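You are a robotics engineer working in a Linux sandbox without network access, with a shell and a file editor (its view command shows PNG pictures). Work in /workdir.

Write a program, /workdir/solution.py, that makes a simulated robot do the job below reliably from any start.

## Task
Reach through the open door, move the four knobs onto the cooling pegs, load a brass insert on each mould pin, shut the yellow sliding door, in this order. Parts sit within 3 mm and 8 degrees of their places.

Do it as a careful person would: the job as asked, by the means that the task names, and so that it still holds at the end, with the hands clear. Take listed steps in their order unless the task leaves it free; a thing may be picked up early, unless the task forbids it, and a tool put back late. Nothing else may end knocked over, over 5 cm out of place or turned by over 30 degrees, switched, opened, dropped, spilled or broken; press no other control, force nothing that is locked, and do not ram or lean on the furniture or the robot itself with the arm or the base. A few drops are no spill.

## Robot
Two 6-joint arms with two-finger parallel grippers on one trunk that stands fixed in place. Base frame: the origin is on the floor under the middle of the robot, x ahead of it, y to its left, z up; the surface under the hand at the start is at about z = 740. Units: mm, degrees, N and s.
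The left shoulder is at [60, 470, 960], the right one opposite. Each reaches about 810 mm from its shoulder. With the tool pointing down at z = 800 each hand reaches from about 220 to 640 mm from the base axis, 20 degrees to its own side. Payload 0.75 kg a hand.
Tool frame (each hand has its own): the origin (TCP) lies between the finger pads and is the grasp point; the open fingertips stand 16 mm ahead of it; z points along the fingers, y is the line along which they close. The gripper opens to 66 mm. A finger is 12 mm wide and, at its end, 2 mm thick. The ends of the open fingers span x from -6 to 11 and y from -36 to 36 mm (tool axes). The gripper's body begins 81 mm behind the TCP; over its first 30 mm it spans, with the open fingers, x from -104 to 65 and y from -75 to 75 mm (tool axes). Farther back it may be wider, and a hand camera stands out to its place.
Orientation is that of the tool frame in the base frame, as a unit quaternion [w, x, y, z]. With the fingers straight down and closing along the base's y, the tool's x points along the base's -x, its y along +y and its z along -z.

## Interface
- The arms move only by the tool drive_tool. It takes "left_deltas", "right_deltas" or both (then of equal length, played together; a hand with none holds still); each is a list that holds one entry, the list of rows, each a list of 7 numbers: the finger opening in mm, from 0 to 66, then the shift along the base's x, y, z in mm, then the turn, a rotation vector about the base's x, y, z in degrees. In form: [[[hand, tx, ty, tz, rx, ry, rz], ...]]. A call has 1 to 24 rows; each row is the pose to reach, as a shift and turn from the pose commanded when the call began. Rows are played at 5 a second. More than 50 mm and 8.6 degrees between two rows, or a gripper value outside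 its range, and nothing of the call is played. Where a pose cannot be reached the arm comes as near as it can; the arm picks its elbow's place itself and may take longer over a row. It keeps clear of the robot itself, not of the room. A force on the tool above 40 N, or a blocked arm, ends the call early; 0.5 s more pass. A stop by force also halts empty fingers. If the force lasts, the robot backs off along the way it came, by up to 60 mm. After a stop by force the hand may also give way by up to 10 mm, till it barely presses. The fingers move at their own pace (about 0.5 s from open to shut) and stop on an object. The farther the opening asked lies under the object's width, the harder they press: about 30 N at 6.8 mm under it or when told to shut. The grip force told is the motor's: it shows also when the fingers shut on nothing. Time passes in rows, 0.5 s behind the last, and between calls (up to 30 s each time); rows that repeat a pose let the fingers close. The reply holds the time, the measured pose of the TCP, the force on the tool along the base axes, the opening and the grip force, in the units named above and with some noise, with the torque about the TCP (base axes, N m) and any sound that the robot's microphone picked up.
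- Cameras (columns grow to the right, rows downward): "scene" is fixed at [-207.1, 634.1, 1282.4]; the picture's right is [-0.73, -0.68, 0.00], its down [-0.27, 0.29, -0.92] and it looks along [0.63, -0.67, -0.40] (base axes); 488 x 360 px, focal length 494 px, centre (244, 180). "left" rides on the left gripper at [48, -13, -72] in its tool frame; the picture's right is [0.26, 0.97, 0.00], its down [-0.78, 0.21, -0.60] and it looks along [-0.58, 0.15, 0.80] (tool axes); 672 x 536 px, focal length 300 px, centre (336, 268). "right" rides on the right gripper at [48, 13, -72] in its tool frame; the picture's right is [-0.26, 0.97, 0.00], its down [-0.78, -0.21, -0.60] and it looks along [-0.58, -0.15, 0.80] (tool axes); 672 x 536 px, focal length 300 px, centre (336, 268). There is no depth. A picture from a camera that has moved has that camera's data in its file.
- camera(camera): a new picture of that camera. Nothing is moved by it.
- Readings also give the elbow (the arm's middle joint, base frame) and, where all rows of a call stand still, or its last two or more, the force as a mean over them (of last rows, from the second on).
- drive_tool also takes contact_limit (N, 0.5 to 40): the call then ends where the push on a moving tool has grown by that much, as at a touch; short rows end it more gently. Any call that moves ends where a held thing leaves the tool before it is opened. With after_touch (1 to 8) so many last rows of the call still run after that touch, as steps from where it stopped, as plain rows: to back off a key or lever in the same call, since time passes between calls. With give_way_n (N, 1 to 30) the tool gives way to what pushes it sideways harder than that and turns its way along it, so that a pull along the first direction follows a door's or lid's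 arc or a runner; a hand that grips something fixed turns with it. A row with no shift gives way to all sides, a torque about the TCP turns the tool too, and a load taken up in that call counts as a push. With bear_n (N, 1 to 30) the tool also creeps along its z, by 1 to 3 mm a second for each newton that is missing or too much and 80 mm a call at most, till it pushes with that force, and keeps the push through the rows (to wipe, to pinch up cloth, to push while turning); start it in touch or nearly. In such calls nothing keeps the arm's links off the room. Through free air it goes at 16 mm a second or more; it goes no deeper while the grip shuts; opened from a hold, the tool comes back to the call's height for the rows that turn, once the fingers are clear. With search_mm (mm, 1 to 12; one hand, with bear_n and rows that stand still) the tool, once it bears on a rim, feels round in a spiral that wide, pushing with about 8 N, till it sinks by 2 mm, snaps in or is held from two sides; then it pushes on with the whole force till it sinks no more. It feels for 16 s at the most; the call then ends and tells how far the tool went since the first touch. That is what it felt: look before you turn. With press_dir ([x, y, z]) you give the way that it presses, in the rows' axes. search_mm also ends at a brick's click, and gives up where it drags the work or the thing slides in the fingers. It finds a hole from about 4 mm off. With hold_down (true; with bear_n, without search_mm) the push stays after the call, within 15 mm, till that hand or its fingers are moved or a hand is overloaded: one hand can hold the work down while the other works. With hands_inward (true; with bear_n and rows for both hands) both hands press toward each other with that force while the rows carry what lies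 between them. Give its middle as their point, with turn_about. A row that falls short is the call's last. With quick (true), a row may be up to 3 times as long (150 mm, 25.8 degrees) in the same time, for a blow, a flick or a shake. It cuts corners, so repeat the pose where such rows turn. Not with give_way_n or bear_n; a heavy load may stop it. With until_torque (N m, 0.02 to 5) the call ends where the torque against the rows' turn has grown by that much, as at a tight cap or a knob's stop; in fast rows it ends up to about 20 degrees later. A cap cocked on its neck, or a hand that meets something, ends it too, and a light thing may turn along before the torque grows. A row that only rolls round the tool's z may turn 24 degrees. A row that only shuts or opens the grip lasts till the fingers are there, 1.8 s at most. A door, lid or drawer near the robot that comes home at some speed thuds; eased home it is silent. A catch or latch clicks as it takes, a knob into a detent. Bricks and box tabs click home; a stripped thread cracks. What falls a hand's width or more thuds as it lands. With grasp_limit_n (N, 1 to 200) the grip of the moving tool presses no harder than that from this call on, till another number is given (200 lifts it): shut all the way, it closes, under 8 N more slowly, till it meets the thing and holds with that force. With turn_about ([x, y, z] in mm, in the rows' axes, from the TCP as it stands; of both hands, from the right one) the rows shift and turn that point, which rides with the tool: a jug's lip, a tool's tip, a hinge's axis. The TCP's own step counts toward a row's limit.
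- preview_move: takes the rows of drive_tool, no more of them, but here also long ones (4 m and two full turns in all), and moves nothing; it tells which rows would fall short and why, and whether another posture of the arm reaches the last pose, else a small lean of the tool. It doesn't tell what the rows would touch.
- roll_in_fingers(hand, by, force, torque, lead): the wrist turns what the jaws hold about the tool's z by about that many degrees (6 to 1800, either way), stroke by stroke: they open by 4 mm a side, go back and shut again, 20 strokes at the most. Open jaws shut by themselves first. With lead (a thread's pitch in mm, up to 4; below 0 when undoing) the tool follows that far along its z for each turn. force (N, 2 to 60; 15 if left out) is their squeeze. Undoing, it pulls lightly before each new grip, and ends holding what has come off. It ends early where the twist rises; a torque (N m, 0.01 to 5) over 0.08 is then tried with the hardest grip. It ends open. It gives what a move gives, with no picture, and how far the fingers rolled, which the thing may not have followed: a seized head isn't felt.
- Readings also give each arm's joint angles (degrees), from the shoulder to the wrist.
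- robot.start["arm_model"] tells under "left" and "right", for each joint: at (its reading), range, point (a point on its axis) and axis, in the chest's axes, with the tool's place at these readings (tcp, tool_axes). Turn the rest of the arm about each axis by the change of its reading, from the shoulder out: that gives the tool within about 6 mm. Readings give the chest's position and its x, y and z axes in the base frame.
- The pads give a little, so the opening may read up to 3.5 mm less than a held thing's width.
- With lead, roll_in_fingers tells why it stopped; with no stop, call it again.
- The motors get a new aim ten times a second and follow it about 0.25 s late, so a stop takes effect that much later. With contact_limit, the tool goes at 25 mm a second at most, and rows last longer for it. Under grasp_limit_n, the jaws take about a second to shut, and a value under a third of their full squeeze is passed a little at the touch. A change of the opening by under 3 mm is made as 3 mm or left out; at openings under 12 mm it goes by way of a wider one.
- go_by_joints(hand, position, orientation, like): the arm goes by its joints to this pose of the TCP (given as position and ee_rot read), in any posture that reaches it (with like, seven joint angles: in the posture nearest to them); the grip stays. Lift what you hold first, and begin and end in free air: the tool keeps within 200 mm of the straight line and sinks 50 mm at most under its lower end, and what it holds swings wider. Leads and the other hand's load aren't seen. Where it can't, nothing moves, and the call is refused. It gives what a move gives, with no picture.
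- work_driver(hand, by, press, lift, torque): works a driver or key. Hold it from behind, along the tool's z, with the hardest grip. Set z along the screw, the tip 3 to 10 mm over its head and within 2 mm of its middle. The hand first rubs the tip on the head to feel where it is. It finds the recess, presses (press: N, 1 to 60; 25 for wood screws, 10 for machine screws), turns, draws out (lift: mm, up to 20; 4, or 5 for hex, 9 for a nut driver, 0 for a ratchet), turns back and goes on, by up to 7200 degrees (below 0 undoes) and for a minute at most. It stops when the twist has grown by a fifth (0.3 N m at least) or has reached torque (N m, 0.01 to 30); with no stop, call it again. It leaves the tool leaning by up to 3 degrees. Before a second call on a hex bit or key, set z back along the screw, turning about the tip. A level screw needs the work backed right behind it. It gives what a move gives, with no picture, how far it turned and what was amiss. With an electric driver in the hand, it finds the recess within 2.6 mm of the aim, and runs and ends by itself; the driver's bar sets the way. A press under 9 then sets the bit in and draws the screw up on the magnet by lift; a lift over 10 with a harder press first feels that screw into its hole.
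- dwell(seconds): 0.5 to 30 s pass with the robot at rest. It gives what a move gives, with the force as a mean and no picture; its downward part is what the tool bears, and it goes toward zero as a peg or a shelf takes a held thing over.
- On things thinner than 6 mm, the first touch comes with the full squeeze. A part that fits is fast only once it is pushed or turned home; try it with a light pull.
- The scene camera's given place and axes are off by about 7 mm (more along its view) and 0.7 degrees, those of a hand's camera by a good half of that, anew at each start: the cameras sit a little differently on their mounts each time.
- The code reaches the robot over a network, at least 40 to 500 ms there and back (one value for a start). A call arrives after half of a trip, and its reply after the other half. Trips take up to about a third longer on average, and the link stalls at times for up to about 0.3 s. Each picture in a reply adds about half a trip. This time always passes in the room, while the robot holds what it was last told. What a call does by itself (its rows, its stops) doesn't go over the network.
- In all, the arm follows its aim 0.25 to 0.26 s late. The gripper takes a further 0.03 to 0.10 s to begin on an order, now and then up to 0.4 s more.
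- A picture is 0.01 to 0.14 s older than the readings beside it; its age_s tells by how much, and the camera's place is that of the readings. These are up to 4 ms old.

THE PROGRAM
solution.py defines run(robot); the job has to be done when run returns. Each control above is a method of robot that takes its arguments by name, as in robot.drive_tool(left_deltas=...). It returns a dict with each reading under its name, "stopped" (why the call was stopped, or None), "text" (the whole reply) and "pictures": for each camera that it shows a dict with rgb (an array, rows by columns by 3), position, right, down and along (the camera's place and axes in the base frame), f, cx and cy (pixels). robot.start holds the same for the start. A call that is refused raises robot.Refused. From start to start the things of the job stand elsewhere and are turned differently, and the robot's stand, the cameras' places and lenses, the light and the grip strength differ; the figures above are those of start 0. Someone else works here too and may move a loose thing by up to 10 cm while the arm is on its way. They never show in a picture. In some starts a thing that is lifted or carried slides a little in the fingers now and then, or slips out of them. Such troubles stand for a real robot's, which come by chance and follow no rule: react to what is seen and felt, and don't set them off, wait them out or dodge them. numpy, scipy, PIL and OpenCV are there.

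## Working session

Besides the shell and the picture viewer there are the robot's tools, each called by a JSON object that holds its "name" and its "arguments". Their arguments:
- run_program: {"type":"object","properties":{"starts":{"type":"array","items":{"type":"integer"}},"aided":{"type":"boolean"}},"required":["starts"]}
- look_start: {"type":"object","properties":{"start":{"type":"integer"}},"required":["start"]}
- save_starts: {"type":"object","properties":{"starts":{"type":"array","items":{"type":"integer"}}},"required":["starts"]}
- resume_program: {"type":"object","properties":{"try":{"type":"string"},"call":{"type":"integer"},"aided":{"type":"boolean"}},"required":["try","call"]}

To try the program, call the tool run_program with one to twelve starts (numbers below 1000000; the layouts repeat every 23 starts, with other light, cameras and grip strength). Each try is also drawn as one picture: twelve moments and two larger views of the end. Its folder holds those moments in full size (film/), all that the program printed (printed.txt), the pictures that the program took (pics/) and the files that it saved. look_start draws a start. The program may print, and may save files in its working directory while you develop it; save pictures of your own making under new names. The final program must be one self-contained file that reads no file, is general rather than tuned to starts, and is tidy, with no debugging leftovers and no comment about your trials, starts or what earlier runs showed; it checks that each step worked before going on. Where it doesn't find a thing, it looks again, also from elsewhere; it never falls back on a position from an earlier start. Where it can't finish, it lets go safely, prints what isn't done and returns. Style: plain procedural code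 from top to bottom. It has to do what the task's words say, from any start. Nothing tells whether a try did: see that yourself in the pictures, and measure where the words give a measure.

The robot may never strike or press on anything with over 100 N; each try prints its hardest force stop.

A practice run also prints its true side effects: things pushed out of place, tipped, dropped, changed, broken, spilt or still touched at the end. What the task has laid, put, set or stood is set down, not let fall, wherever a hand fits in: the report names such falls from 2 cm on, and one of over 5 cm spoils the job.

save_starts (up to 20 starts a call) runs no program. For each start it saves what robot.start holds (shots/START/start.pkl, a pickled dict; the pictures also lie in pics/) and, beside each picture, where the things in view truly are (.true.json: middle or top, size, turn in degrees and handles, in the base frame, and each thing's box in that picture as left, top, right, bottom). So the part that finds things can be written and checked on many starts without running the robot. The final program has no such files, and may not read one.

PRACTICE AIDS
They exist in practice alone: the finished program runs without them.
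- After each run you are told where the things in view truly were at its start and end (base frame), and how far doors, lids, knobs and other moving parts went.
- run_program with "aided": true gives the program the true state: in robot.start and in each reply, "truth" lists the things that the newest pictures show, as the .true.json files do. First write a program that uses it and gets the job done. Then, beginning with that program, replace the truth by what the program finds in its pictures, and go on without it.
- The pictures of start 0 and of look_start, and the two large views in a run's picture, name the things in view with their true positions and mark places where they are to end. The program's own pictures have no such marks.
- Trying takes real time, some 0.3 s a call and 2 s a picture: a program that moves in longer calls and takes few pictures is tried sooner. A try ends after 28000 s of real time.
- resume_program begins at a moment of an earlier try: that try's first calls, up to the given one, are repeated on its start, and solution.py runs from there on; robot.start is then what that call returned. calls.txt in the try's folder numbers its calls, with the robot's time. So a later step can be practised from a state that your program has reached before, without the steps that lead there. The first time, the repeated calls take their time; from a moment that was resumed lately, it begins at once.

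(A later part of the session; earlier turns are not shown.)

```bash
cat /tmp/a.txt /tmp/b.txt | cut -c1-200
```

```text
== 0 [475.  -10.4] 8
  insert right [-207  -77  761] (120, 10) [ 12  46 -71] -> machine (-170, 10.0) 0 (60, 10) [81 -1 50  3] cost 1.0 3.6s go 1 0.0s carry 1 0.0s 
  knob   left  [-19  21 849] (-50, 25) [ 1 49 -1] -> cooling (-193.0, -85.0) 0 (-60, 25) [71 -7 39 14] cost 1.4 1.6s go NOPATH 12.5s carry 2 0.5s 
  knob   right [-42 -44 849] (50, 15) [ 1 59 -2] -> cooling (-193.0, -225.0) 0 (-30, 15) [128 -23  41 103] cost 1.7 0.9s go NOPATH 9.6s carry 3 3.7s 
  knob   right [ 42 -44 849] (30, 20) [-5 62 16] -> cooling (-193.0, -295.0) 0 (-30, 20) [140 -35  36 109] cost 3.4 0.5s go 3 1.8s carry NOPATH 11.5s 
  knob   left  [ 42  43 849] (-20, 30) [-18  51  36] -> cooling (-193.0, -155.0) 0 (-70, 30) [50 -1 44  1] cost 3.7 0.3s go NOPATH 12.6s carry 2 0.1s 
  insert right [-170   10  749] (60, 15) [-1 41  3] -> mould (-42.2, -43.6) 0 (50, 15) [71  1 59 -2] cost 0.4 1.7s go 2 0.7s carry 2 0.2s 
  insert left  [-197  323  749] (-140, 15) [  21   42 -131] -> mould (-42.2, 43.6) 0 (-50, 15) [65  0 62 -1] cost 2.1 1.0s go 1 0.0s carry NOPATH 11.0s 
  insert left  [-88  64 763] (-10, 25) [-29  41  69] -> mould (42.2, 43.6) 0 (-20, 25) [ 52 -13  60  32] cost 2.7 0.5s go 2 0.4s carry 2 2.1s 
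  insert left  [-112  155  747] (-1, 30) [-50  33  99] -> machine (-130.0, 100) 90 (-60, 0) [86  0 57 -7] cost 34.0 2.7s go 2 1.8s carry 2 0.1s CHANGED
  insert left  [-130  100  748] (-150, -45) [-48  69 -53] -> mould (42.2, -43.6) 0 (-30, 45) [ 54 -28  37  40] cost 9.5 0.3s go 2 0.1s carry 2 2.1s 
== 1 [475.   89.6] 8
  knob   left  [-42  44 849] (-40, 15) [-1 51  3] -> cooling (-193.0, -85.0) 0 (-60, 15) [90 -2 41  6] cost 0.2 1.8s go 2 7.2s carry 2 0.6s 
  knob   left  [ 42  44 849] (-30, 20) [-3 52  9] -> cooling (-193.0, -155.0) 0 (-70, 20) [76  1 43 -4] cost 0.6 1.1s go 2 0.8s carry 2 0.6s 
  knob   left  [ 42 -43 849] (-40, 30) [-2 43  5] -> cooling (-193.0, -225.0) 0 (-60, 30) [63 -9 38 18] cost 2.3 0.6s go 2 1.4s carry 2 5.6s 
  knob   right [-36 -18 849] (60, 25) [ 3 62 -6] -> cooling (-193.0, -295.0) 0 (-20, 25) [126 -38  43 114] cost 4.5 0.3s go NOPATH 10.0s carry 3 3.5s 
  insert left  [-193  126  761] (-60, 0) [  0  42 -11] -> mould (-42.2, 43.6) 0 (-40, 0) [71  0 75  2] cost 0.9 1.2s go 2 0.5s carry 2 0.2s 
  insert left  [-204  217  761] (60, 15) [-21  43 125] -> mould (42.2, 43.6) 0 (-40, 15) [68  1 61 -4] cost 1.8 0.8s go 2 7.3s carry NOPATH 8.3s 
  insert left  [-156  199  749] (0, 35) [-93  27 140] -> mould (42.2, -43.6) 0 (-60, 35) [ 72  19  39 -32] cost 5.8 0.6s go 2 1.6s carry 2 2.8s 
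  insert left  [-125  284  749] (-50, 35) [ 100   26 -144] -> mould (-42.2, -43.6) 0 (-80, 35) [ 87  33  41 -60] cost 6.5 0.3s go NOPATH 10.4s carry NOPATH 9.9s 
== 2 [475.   39.6] 8
  knob   left  [-42  43 849] (-50, 15) [ 1 56 -5] -> cooling (-193.0, -85.0) 0 (-70, 15) [76  1 48 -4] cost 0.4 1.4s go 3 7.1s carry 2 0.2s 
  knob   left  [ 42  43 849] (-30, 25) [-7 49 15] -> cooling (-193.0, -155.0) 0 (-70, 25) [65  1 42 -1] cost 1.5 0.8s go 2 0.3s carry 2 0.2s 
  knob   right [-42 -44 849] (50, 20) [-1 56  2] -> cooling (-193.0, -295.0) 0 (-30, 20) [132 -31  41 111] cost 2.4 0.5s go NOPATH 9.6s carry 3 3.8s 
  knob   left  [ 22 -21 849] (-30, 35) [-18  38  30] -> cooling (-193.0, -225.0) 0 (-70, 35) [48 -1 38  2] cost 4.2 0.3s go NOPATH 11.2s carry 2 2.3s 
  insert left  [-81  85 763] (0, 25) [-33  39  79] -> mould (-42.2, -43.6) 0 (-50, 25) [69 -1 49  3] cost 2.0 1.1s go 2 0.4s carry 2 0.4s 
  insert left  [-160  291  749] (20, 20) [-43  26  99] -> mould (-42.2, 43.6) 0 (-50, 20) [85  2 48 -6] cost 3.3 0.7s go NOPATH 8.8s carry NOPATH 8.3s 
  insert left  [-107  287  749] (-180, -45) [-127   37  -14] -> mould (42.2, -43.6) 0 (160, -45) [  68  -41   37 -121] cost 14.0 3.2s go NOPATH 9.6s carry NOPATH 8.7s 
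  insert left  [-117  204  747] (-101, -40) [-29  77 -33] -> mould (42.2, 43.6) 0 (10, 50) [ 75 -57  55  94] cost 16.1 2.6s go 3 4.1s carry 3 1.4s 
== 3 [ 475.  -110.4] 8
  knob   right [-42 -44 849] (40, 0) [ 0 72  0] -> cooling (-193.0, -155.0) 0 (40, 0) [130   0  41   3] cost 1.0 1.4s go 2 0.5s carry 2 0.2s 
  knob   right [-29  21 849] (70, 5) [  2  74 -27] -> cooling (-193.0, -85.0) 0 (50, 5) [122   0  38   1] cost 1.2 1.0s go 2 0.4s carry 2 0.2s 
  knob   right [ 42 -44 849] (30, 15) [-2 58  6] -> cooling (-193.0, -225.0) 0 (-60, 15) [138 -22  42 120] cost 1.8 0.5s go 2 0.5s carry 3 3.5s 
  knob   right [ 42  43 849] (40, 20) [-1 59  2] -> cooling (-193.0, -295.0) 0 (-30, 20) [154 -41  27  98] cost 4.4 0.2s go 3 3.2s carry NOPATH 13.3s 
  insert right [-199  -20  749] (70, 5) [  2  40 -14] -> mould (-42.2, -43.6) 0 (40, 5) [82  0 66  0] cost 0.2 1.7s go 3 0.9s carry 2 0.2s 
  insert right [-149  114  749] (50, 15) [-4 43 15] -> mould (-42.2, 43.6) 0 (50, 15) [75  1 58 -3] cost 0.3 1.2s go 2 0.1s carry 2 0.4s 
  insert right [-148  197  749] (30, 35) [-38  39  67] -> mould (42.2, 43.6) 0 (20, 35) [ 76 -24  39  41] cost 4.9 0.6s go 3 0.7s carry 3 1.1s 
   FAIL [array([-101. ,  185.4,  749. ])]
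== 4 [ 525.  -110.4] 8
  knob   right [-42 -43 849] (40, 5) [ 0 71 -3] -> cooling (-193.0, -85.0) 0 (50, 5) [115   1  41  -5] cost 0.7 1.4s go 2 0.4s carry 2 0.3s 
  knob   right [-16  39 849] (40, 20) [-1 57  2] -> cooling (-193.0, -155.0) 0 (110, 20) [ 125   30   42 -108] cost 2.1 0.8s go 2 0.3s carry 2 0.5s 
  knob   right [ 42 -43 849] (30, 20) [-1 57  3] -> cooling (-193.0, -225.0) 0 (-50, 20) [132 -31  42 114] cost 2.2 0.5s go 2 0.9s carry 3 5.1s 
  knob   right [ 42  44 849] (40, 20) [ 1 70 -2] -> cooling (-193.0, -295.0) 0 (-30, 20) [145 -39  27  89] cost 5.7 0.2s go 3 1.0s carry NOPATH 13.6s 
  insert right [-137  -36  749] (40, 10) [-1 40  6] -> mould (-42.2, -43.6) 0 (40, 10) [75  1 63 -4] cost 0.2 1.4s go 3 2.3s carry 2 0.2s 
  insert right [-119  146  749] (30, 25) [-18  44  40] -> mould (42.2, -43.6) 0 (30, 25) [71 -1 48  3] cost 1.7 1.0s go 2 0.3s carry 2 0.1s 
  insert right [-217  193  761] (50, 25) [-12  40  26] -> mould (42.2, 43.6) 0 (40, 25) [48  1 59 -2] cost 2.4 0.8s go 2 1.0s carry 2 2.2s 
  insert left  [-220  326  749] (80, 35) [-23  75 151] -> mould (-42.2, 43.6) 0 (-50, 35) [48 -2 47  3] cost 5.0 0.5s go 1 0.0s carry 2 4.3s 
== 5 [ 525.  -110.4] 7
  knob   right [-42 -44 849] (40, 5) [ 0 71 -3] -> cooling (-193.0, -85.0) 0 (50, 5) [114   1  41  -5] cost 0.6 1.2s go 2 0.4s carry 2 0.2s 
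  knob   right [-42  43 849] (40, 15) [-1 63  4] -> cooling (-193.0, -155.0) 0 (110, 15) [124  23  41 -99] cost 1.8 0.8s go 2 0.3s carry 2 0.1s 
  knob   right [ 42 -44 849] (30, 20) [-1 57  3] -> cooling (-193.0, -225.0) 0 (-50, 20) [132 -31  42 114] cost 2.2 0.4s go 2 0.2s carry 3 5.9s 
  knob   right [ 24  25 849] (40, 20) [ 1 62 -2] -> cooling (-193.0, -295.0) 0 (-30, 20) [145 -39  27  89] cost 4.4 0.2s go 3 1.8s carry NOPATH 12.0s 
  insert right [-200   39  749] (60, 10) [ 1 42 -5] -> mould (-42.2, -43.6) 0 (40, 10) [75  1 63 -4] cost 0.1 1.1s go 2 0.5s carry 2 0.1s 
  insert left  [-215  318  749] (70, 35) [-27  71 146] -> mould (-42.2, 43.6) 0 (-50, 35) [48 -2 47  3] cost 5.0 0.6s go 1 0.0s carry 2 3.4s 
  insert right [-162   97  747] (0, 5) [-5 64 60] -> machine (-205, 10.0) 90 (60, 0) [93  0 54 -5] cost 31.2 2.2s go 1 0.0s carry 1 0.0s CHANGED
  insert right [-205   10  748] (-30, 50) [-51  72 133] -> mould (42.2, -43.6) 0 (-180, -40) [  82  -41   40 -113] cost 10.4 0.4s go 2 0.1s carry 2 0.4s 
== 6 [475.  -10.4] 8
  knob   left  [-17  24 849] (-50, 25) [ 1 49 -2] -> cooling (-193.0, -85.0) 0 (-60, 25) [71 -7 39 14] cost 1.4 1.2s go 3 8.8s carry 2 0.6s 
  knob   right [-42 -44 849] (50, 15) [ 1 59 -2] -> cooling (-193.0, -225.0) 0 (-30, 15) [128 -23  41 103] cost 1.7 0.8s go 2 3.4s carry 3 1.8s 
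  knob   right [ 42 -44 849] (30, 20) [-5 62 16] -> cooling (-193.0, -295.0) 0 (-30, 20) [140 -35  36 109] cost 3.4 0.5s go 2 2.6s carry 2 10.4s 
  knob   left  [ 42  43 849] (-20, 30) [-18  51  36] -> cooling (-193.0, -155.0) 0 (-70, 30) [50 -1 44  1] cost 3.7 0.3s go 3 10.1s carry 2 0.2s 
  insert right [-129   69  749] (60, 20) [-1 44  2] -> mould (-42.2, -43.6) 0 (50, 20) [78  1 51 -3] cost 0.9 1.2s go 2 2.5s carry 2 0.2s 
  insert left  [-127  159  749] (80, 25) [-18  75 144] -> mould (-42.2, 43.6) 0 (-50, 25) [79  0 45 -1] cost 2.3 0.7s go 3 7.0s carry 3 0.9s 
  insert left  [-148  193  749] (30, 35) [-46  53 128] -> mould (42.2, 43.6) 0 (-30, 35) [ 70 -15  39  26] cost 4.1 0.4s go 2 0.2s carry 2 0.9s 
  insert left  [-120  314  749] (10, 40) [-93  33 146] -> mould (42.2, -43.6) 0 (-50, 40) [51  1 39 -2] cost 6.8 0.2s go NOPATH 8.4s carry NOPATH 10.4s 
== 7 [475.  -60.4] 7
  knob   right [-42 -44 849] (40, 5) [ 0 70  5] -> cooling (-193.0, -85.0) 0 (60, 5) [113   1  42  -5] cost 0.6 1.1s go 3 2.6s carry 2 0.3s 
  knob   right [ 42 -44 849] (40, 15) [ 0 63 -2] -> cooling (-193.0, -155.0) 0 (-30, 15) [124 -22  43 104] cost 1.9 0.7s go 2 0.2s carry 2 0.2s 
  knob   right [-24  17 849] (70, 15) [  7  64 -27] -> cooling (-193.0, -225.0) 0 (-50, 15) [132 -22  43 116] cost 2.1 0.4s go 2 0.3s carry 3 1.9s 
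  knob   right [ 42  43 849] (40, 20) [-2 68  6] -> cooling (-193.0, -295.0) 0 (-30, 20) [148 -38  32 105] cost 5.0 0.2s go 2 1.6s carry 3 9.8s 
  insert right [-135  -74  749] (50, 5) [ 0 44  0] -> mould (-42.2, -43.6) 0 (40, 5) [71  0 70  5] cost 0.4 1.1s go 3 0.6s carry 2 0.1s 
  insert right [-151   97  749] (30, 20) [-16  46  47] -> mould (42.2, -43.6) 0 (40, 20) [68  1 55 -2] cost 1.1 0.7s go 2 0.1s carry 2 0.2s 
  insert left  [-83 171 763] (20, 45) [-56  58 121] -> mould (-42.2, 43.6) 0 (-20, 45) [ 79 -48  39  74] cost 11.2 2.6s go 2 8.7s carry 2 0.1s 
== 8 [475.  -10.4] 8
  knob   right [-42 -44 849] (50, 5) [ 0 76 -2] -> cooling (-193.0, -155.0) 0 (50, 5) [117  -1  40   5] cost 1.3 1.2s go 2 7.2s carry 2 0.2s 
  knob   left  [ 42  43 849] (-20, 25) [-13  59  32] -> cooling (-193.0, -85.0) 0 (-60, 25) [71 -7 39 14] cost 2.4 0.8s go NOPATH 9.8s carry 2 0.2s 
  knob   right [-23  18 849] (70, 20) [  8  63 -24] -> cooling (-193.0, -225.0) 0 (-30, 20) [128 -30  43 112] cost 3.0 0.4s go NOPATH 8.1s carry 3 4.3s 
  knob   right [ 42 -44 849] (30, 20) [-5 62 16] -> cooling (-193.0, -295.0) 0 (-30, 20) [140 -35  36 109] cost 3.4 0.2s go 2 0.3s carry 3 6.3s 
  insert right [-140   65  749] (60, 20) [-1 43  4] -> mould (-42.2, -43.6) 0 (50, 20) [78  1 51 -3] cost 0.6 1.2s go 2 0.8s carry 2 0.1s 
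  insert left  [-120  101  749] (-50, 10) [-1 42  3] -> mould (-42.2, 43.6) 0 (-50, 10) [57  0 71 -1] cost 1.0 0.8s go 3 4.0s carry 2 0.3s 
  insert left  [-116  162  749] (40, 35) [-39  62 126] -> mould (42.2, 43.6) 0 (-30, 35) [ 70 -15  39  26] cost 3.9 0.4s go 2 0.1s carry 2 1.9s 
  insert left  [-159  260  749] (0, 40) [-91  34 145] -> mould (42.2, -43.6) 0 (-50, 40) [51  1 39 -2] cost 7.1 0.2s go 3 5.7s carry 3 7.8s 
== 9 [475.  -10.4] 8
== 12 [475.  -10.4] 8
  knob   left  [-42  43 849] (-50, 20) [ 0 53 -1] -> cooling (-193.0, -85.0) 0 (-70, 20) [65  1 48 -2] cost 1.1 1.7s go 3 10.9s carry 2 0.2s 
  knob   right [-42 -44 849] (50, 5) [ 0 76 -2] -> cooling (-193.0, -155.0) 0 (50, 5) [117  -1  41   4] cost 1.3 1.1s go 2 4.6s carry 2 0.2s 
  knob   right [ 42 -44 849] (40, 25) [-1 51  3] -> cooling (-193.0, -225.0) 0 (-50, 25) [122 -29  54 131] cost 2.7 0.5s go 2 0.1s carry 2 3.9s 
  knob   right [ 18  23 849] (50, 25) [ 1 58 -3] -> cooling (-193.0, -295.0) 0 (-30, 25) [141 -43  38 120] cost 4.7 0.2s go 2 0.5s carry 3 8.7s 
  insert right [-188  -24  749] (90, 15) [ 12  39 -39] -> mould (-42.2, -43.6) 0 (50, 15) [71  1 60 -2] cost 0.6 1.7s go 2 0.3s carry 2 0.1s 
  insert right [-125   50  749] (50, 20) [-6 42 15] -> mould (42.2, -43.6) 0 (30, 20) [53 -5 63 15] cost 1.6 1.1s go 2 0.4s carry 2 0.5s 
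  insert left  [-153  110  749] (0, 25) [-37  40  92] -> mould (42.2, 43.6) 0 (-20, 25) [ 52 -13  60  32] cost 3.2 0.8s go 3 3.7s carry 2 0.4s 
  insert left  [-123  170  747] (-90, -25) [-15  78 -30] -> mould (-42.2, 43.6) 0 (10, 65) [ 78 -73  68 116] cost 9.4 0.4s go 2 0.2s carry 2 0.2s 
== 13 [475.  -10.4] 8
  knob   left  [-42  43 849] (-50, 20) [ 0 53 -1] -> cooling (-193.0, -85.0) 0 (-70, 20) [65  1 48 -2] cost 1.1 1.4s go 3 10.3s carry 2 0.2s 
  knob   right [-16 -25 849] (50, 20) [ 1 55 -3] -> cooling (-193.0, -225.0) 0 (-30, 20) [128 -30  43 112] cost 2.2 0.9s go 2 8.5s carry 2 3.9s 
  knob   right [ 42 -44 849] (30, 20) [-5 62 16] -> cooling (-193.0, -295.0) 0 (-30, 20) [140 -35  36 109] cost 3.4 0.5s go 2 0.3s carry 3 10.5s 
  knob   left  [ 42  43 849] (-20, 30) [-18  51  36] -> cooling (-193.0, -155.0) 0 (-70, 30) [50 -1 44  1] cost 3.7 0.3s go NOPATH 11.6s carry 2 0.2s 
  insert right [-198   34  749] (70, 15) [ 2 42 -5] -> mould (-42.2, -43.6) 0 (50, 15) [71  1 59 -2] cost 0.5 1.5s go 2 0.1s carry 2 0.1s 
  insert left  [-154  127  749] (-20, 10) [-9 40 43] -> mould (-42.2, 43.6) 0 (-50, 10) [57  0 71 -1] cost 1.3 1.0s go 2 2.9s carry 2 0.3s 
  insert left  [-195  314  749] (90, 25) [-19  57 152] -> mould (42.2, 43.6) 0 (-20, 25) [ 52 -13  60  32] cost 3.5 0.5s go NOPATH 8.5s carry NOPATH 8.5s 
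  insert left  [-124  311  749] (10, 40) [-92  34 146] -> mould (42.2, -43.6) 0 (-50, 40) [51  1 39 -2] cost 6.7 0.2s go NOPATH 9.3s carry NOPATH 10.5s 
== 14 [475.   39.6] 8
  knob   left  [-42  43 849] (-50, 15) [ 1 56 -5] -> cooling (-193.0, -85.0) 0 (-70, 15) [76  1 48 -4] cost 0.4 1.5s go 3 7.6s carry 2 0.2s 
  knob   left  [ 18  34 849] (-30, 25) [-8 47 19] -> cooling (-193.0, -155.0) 0 (-70, 25) [65  1 42 -1] cost 1.4 0.9s go 2 1.0s carry 2 0.1s 
  knob   right [-42 -44 849] (50, 20) [-1 56  2] -> cooling (-193.0, -225.0) 0 (-20, 20) [121 -30  43 105] cost 2.2 0.5s go NOPATH 8.8s carry 3 2.0s 
  knob   right [ 42 -44 849] (30, 25) [-8 62 20] -> cooling (-193.0, -295.0) 0 (-20, 25) [135 -42  38 114] cost 4.5 0.2s go 2 0.3s carry 3 7.1s 
  insert left  [-114  105  749] (-20, 10) [-8 39 35] -> mould (-42.2, 43.6) 0 (-50, 10) [72  1 65 -4] cost 0.6 1.5s go 2 4.0s carry 2 0.4s 
  insert left  [-144  -16  749] (-60, 15) [ 1 40 -2] -> mould (42.2, 43.6) 0 (-30, 15) [54 -3 67 12] cost 1.1 1.0s go 2 0.1s carry 2 0.3s 
  insert right [-203   39  749] (70, 20) [ 1 42 -2] -> mould (-42.2, -43.6) 0 (50, 20) [64 -1 57  2] cost 1.2 0.6s go 2 0.5s carry 2 0.1s 
  insert left  [-107  307  749] (-180, -35) [-118   21  -31] -> mould (42.2, -43.6) 0 (120, -35) [ 62  15  42 155] cost 11.9 2.4s go 2 2.4s carry NOPATH 13.2s 
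== 15 [475.  -10.4] 8
  knob   left  [-20  19 849] (-50, 25) [ 0 49 -1] -> cooling (-193.0, -85.0) 0 (-60, 25) [71 -7 39 14] cost 1.5 1.5s go 3 10.0s carry 2 0.3s 
  knob   right [-42 -44 849] (50, 15) [ 1 59 -2] -> cooling (-193.0, -225.0) 0 (-30, 15) [128 -23  41 103] cost 1.7 0.8s go 2 6.6s carry 2 3.3s 
  knob   right [ 42 -44 849] (30, 20) [-5 62 16] -> cooling (-193.0, -295.0) 0 (-30, 20) [140 -35  36 109] cost 3.4 0.5s go 3 2.4s carry 3 3.9s 
  knob   left  [ 42  43 849] (-20, 30) [-18  51  36] -> cooling (-193.0, -155.0) 0 (-70, 30) [50 -1 44  1] cost 3.7 0.4s go 3 11.7s carry 2 0.2s 
  insert right [-126  -68  749] (50, 10) [-1 43  5] -> mould (-42.2, -43.6) 0 (50, 10) [64  0 68 -2] cost 0.7 1.4s go 2 0.8s carry 2 0.1s 
  insert left  [-150   92  749] (-40, 10) [-4 41 20] -> mould (-42.2, 43.6) 0 (-50, 10) [57  0 71 -1] cost 1.1 0.8s go 3 3.3s carry 2 0.2s 
  insert left  [-155  306  749] (30, 30) [-53  38 128] -> mould (42.2, 43.6) 0 (-20, 30) [ 60 -17  52  36] cost 4.0 0.4s go NOPATH 9.0s carry NOPATH 9.1s 
  insert right [-79  12 763] (0, 30) [-34  54  82] -> mould (42.2, -43.6) 0 (40, 30) [70 -2 43  4] cost 5.0 0.3s go 2 4.3s carry 2 0.5s 
== 16 [475.  -60.4] 8
  knob   right [-42 -44 849] (40, 5) [ 0 70  5] -> cooling (-193.0, -85.0) 0 (60, 5) [113   1  42  -5] cost 0.6 1.3s go 3 3.0s carry 2 0.3s 
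  knob   right [ 42 -44 849] (40, 15) [ 0 63 -2] -> cooling (-193.0, -225.0) 0 (-50, 15) [132 -22  43 116] cost 2.0 0.8s go 2 0.3s carry 2 5.6s 
  knob   right [ 42  43 849] (40, 25) [-3 57  6] -> cooling (-193.0, -155.0) 0 (-40, 25) [121 -32  52 126] cost 3.3 0.6s go 3 2.8s carry 2 0.7s 
  knob   right [-19  21 849] (80, 20) [ 13  61 -42] -> cooling (-193.0, -295.0) 0 (-30, 20) [148 -38  32 105] cost 3.7 0.3s go 2 0.6s carry 2 9.2s 
  insert right [-211   37  749] (70, 10) [ 1 43 -6] -> mould (-42.2, -43.6) 0 (40, 10) [77 -1 62  5] cost 0.1 1.7s go 2 0.6s carry 2 0.1s 
  insert left  [-162  317  749] (30, 25) [-41  39 119] -> mould (-42.2, 43.6) 0 (-50, 25) [65 -2 51  4] cost 2.8 1.0s go 2 0.4s carry NOPATH 8.7s 
  insert left  [-209  320  749] (90, 35) [-19  71 159] -> mould (42.2, 43.6) 0 (-30, 35) [ 53 -16  47  28] cost 4.7 0.5s go NOPATH 6.7s carry NOPATH 7.2s 
  insert right [-108  156  749] (10, 35) [-36  59  76] -> mould (42.2, -43.6) 0 (10, 35) [ 81 -30  41  54] cost 5.6 0.3s go 3 4.7s carry 2 0.1s 
== 17 [475.  -10.4] 7
  knob   right [-42 -44 849] (50, 15) [ 1 59 -2] -> cooling (-193.0, -225.0) 0 (-30, 15) [128 -23  41 103] cost 1.7 1.3s go 2 7.3s carry 3 2.0s 
  knob   left  [ 42  43 849] (-20, 25) [-13  59  32] -> cooling (-193.0, -85.0) 0 (-60, 25) [71 -7 39 14] cost 2.4 0.9s go NOPATH 10.5s carry 2 0.2s 
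  knob   left  [-17  18 849] (-50, 30) [ 1 41 -1] -> cooling (-193.0, -155.0) 0 (-70, 30) [50 -1 44  1] cost 2.8 0.5s go 2 0.2s carry 2 0.1s 
  knob   right [ 42 -44 849] (30, 20) [-5 62 16] -> cooling (-193.0, -295.0) 0 (-30, 20) [140 -35  36 109] cost 3.6 0.2s go NOPATH 8.3s carry 3 8.1s 
  insert right [-125  -50  749] (30, 15) [-11  40  35] -> mould (-42.2, -43.6) 0 (50, 15) [71  1 59 -2] cost 0.5 1.1s go 2 0.5s carry 2 0.1s 
  insert left  [-77 140 763] (0, 30) [-44  36  89] -> mould (-42.2, 43.6) 0 (-30, 30) [ 83 -18  41  34] cost 6.4 0.7s go 3 9.2s carry 2 0.5s 
  insert right [-174  -22  747] (84, 5) [  3  53 -25] -> machine (-205, 10.0) 90 (130, 0) [ 74   0  63 -64] cost 30.3 2.4s go 2 0.2s carry 1 0.0s CHANGED
  insert left  [-205   10  748] (-140, 50) [  56   67 -123] -> mould (42.2, 43.6) 0 (170, -40) [  69  -38   45 -117] cost 11.0 0.5s go 3 1.0s carry 2 0.8s 
== 18 [475.  -10.4] 8
  knob   left  [-22  23 849] (-50, 25) [ 0 48 -1] -> cooling (-193.0, -85.0) 0 (-60, 25) [71 -7 39 14] cost 1.4 1.2s go 3 10.0s carry 2 0.6s 
  knob   right [-42 -44 849] (50, 15) [ 1 59 -2] -> cooling (-193.0, -225.0) 0 (-30, 15) [128 -23  41 103] cost 1.7 0.8s go 2 3.3s carry 3 1.7s 
  knob   right [ 42 -44 849] (30, 20) [-5 62 16] -> cooling (-193.0, -295.0) 0 (-30, 20) [140 -35  36 109] cost 3.4 0.5s go 2 2.1s carry 2 8.8s 
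  knob   left  [ 42  43 849] (-20, 30) [-18  51  36] -> cooling (-193.0, -155.0) 0 (-70, 30) [50 -1 44  1] cost 3.7 0.3s go 3 10.6s carry 2 0.2s 
  insert left  [-159   90  749] (-10, 15) [-18  42  64] -> mould (-42.2, 43.6) 0 (-50, 15) [65  0 62 -1] cost 1.1 1.2s go 2 0.1s carry 2 0.2s 
  insert left  [-81 102 763] (0, 25) [-32  43  78] -> mould (-42.2, -43.6) 0 (-50, 25) [50 -3 58  6] cost 2.8 0.8s go 2 0.5s carry 2 0.5s 
  insert right [-120  163  749] (60, 35) [-5 36  9] -> mould (42.2, -43.6) 0 (20, 35) [ 72 -24  41  41] cost 4.4 0.4s go 3 5.2s carry 2 0.7s 
  insert left  [-132  308  749] (10, 35) [-82  30 135] -> mould (42.2, 43.6) 0 (-30, 35) [ 70 -15  39  26] cost 5.6 0.2s go 2 0.5s carry NOPATH 8.2s 
== 19 [475.   39.6] 8
  knob   left  [-36  19 849] (-50, 20) [ 1 50 -4] -> cooling (-193.0, -85.0) 0 (-60, 20) [82 -4 40 10] cost 0.5 1.3s go NOPATH 7.9s carry 2 0.7s 
  knob   left  [ 42  43 849] (-30, 25) [-7 49 15] -> cooling (-193.0, -155.0) 0 (-70, 25) [64  1 42 -1] cost 1.5 0.8s go 2 0.5s carry 2 0.4s 
  knob   right [-42 -44 849] (50, 20) [-1 56  2] -> cooling (-193.0, -225.0) 0 (-20, 20) [121 -30  43 105] cost 2.1 0.5s go NOPATH 8.0s carry 2 0.9s 
  knob   right [ 42 -44 849] (30, 25) [-8 62 20] -> cooling (-193.0, -295.0) 0 (-30, 25) [132 -38  43 120] cost 4.5 0.2s go 2 0.3s carry 3 8.6s 
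  insert right [-139  -75  749] (40, 15) [-8 40 25] -> mould (-42.2, -43.6) 0 (50, 15) [55  0 67  2] cost 1.1 1.3s go 2 0.3s carry 2 0.2s 
  insert left  [-154  -22  749] (-70, 15) [  4  40 -14] -> mould (42.2, 43.6) 0 (-30, 15) [54 -3 68 12] cost 1.3 1.0s go 2 2.0s carry 2 0.6s 
  insert left  [-164  159  749] (0, 5) [-6 39 54] -> mould (-42.2, 43.6) 0 (-50, 5) [65  0 73 -4] cost 2.5 0.6s go 2 0.5s carry 2 0.2s 
  insert left  [-182  250  761] (60, 30) [-33  55 140] -> mould (42.2, -43.6) 0 (-50, 30) [52  3 51 -6] cost 3.9 0.2s go 3 7.1s carry 3 6.1s 
== 20 [ 525.  -110.4] 8
  knob   right [-42 -44 849] (40, 5) [ 0 70 -3] -> cooling (-193.0, -85.0) 0 (50, 5) [115   1  41  -5] cost 0.6 1.0s go 2 0.3s carry 2 0.2s 
  knob   right [-16  38 849] (40, 20) [-1 57  2] -> cooling (-193.0, -155.0) 0 (110, 20) [ 125   30   42 -108] cost 2.1 0.6s go 2 0.2s carry 2 0.4s 
  knob   right [ 42 -44 849] (30, 20) [-1 56  3] -> cooling (-193.0, -225.0) 0 (-60, 20) [130 -28  45 121] cost 2.2 0.4s go 3 0.9s carry 3 3.3s 
  knob   right [ 42  43 849] (40, 20) [ 1 70 -2] -> cooling (-193.0, -295.0) 0 (-30, 20) [145 -39  27  89] cost 5.6 0.2s go 3 0.9s carry NOPATH 11.6s 
  insert right [-192  130  761] (60, 15) [ 0 47  1] -> mould (-42.2, -43.6) 0 (40, 15) [82  1 55 -4] cost 0.2 1.2s go 2 1.1s carry 2 0.1s 
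  insert right [-78 135 763] (0, 30) [-30  61  72] -> mould (42.2, -43.6) 0 (40, 30) [ 77   7  40 -14] cost 5.0 0.7s go 2 0.2s carry 3 1.5s 
  insert right [-233  313  749] (70, 45) [-2 22  3] -> mould (42.2, 43.6) 0 (10, 45) [ 69 -42  38  63] cost 7.9 0.5s go 2 4.8s carry 3 4.9s 
  insert left  [-115  259  749] (160, -35) [-75  17 -81] -> machine (-130.0, 100) 0 (170, -35) [ 78 -43  44 -96] cost 12.4 2.4s go 2 2.9s carry 3 5.6s 
  insert right [-130  100  749] (60, 20) [ 4 39 -9] -> mould (-42.2, 43.6) 0 (40, 20) [69 -2 55  5] cost 0.8 0.4s go 1 0.0s carry 2 0.2s 
== 21 [475.  -10.4] 7
```

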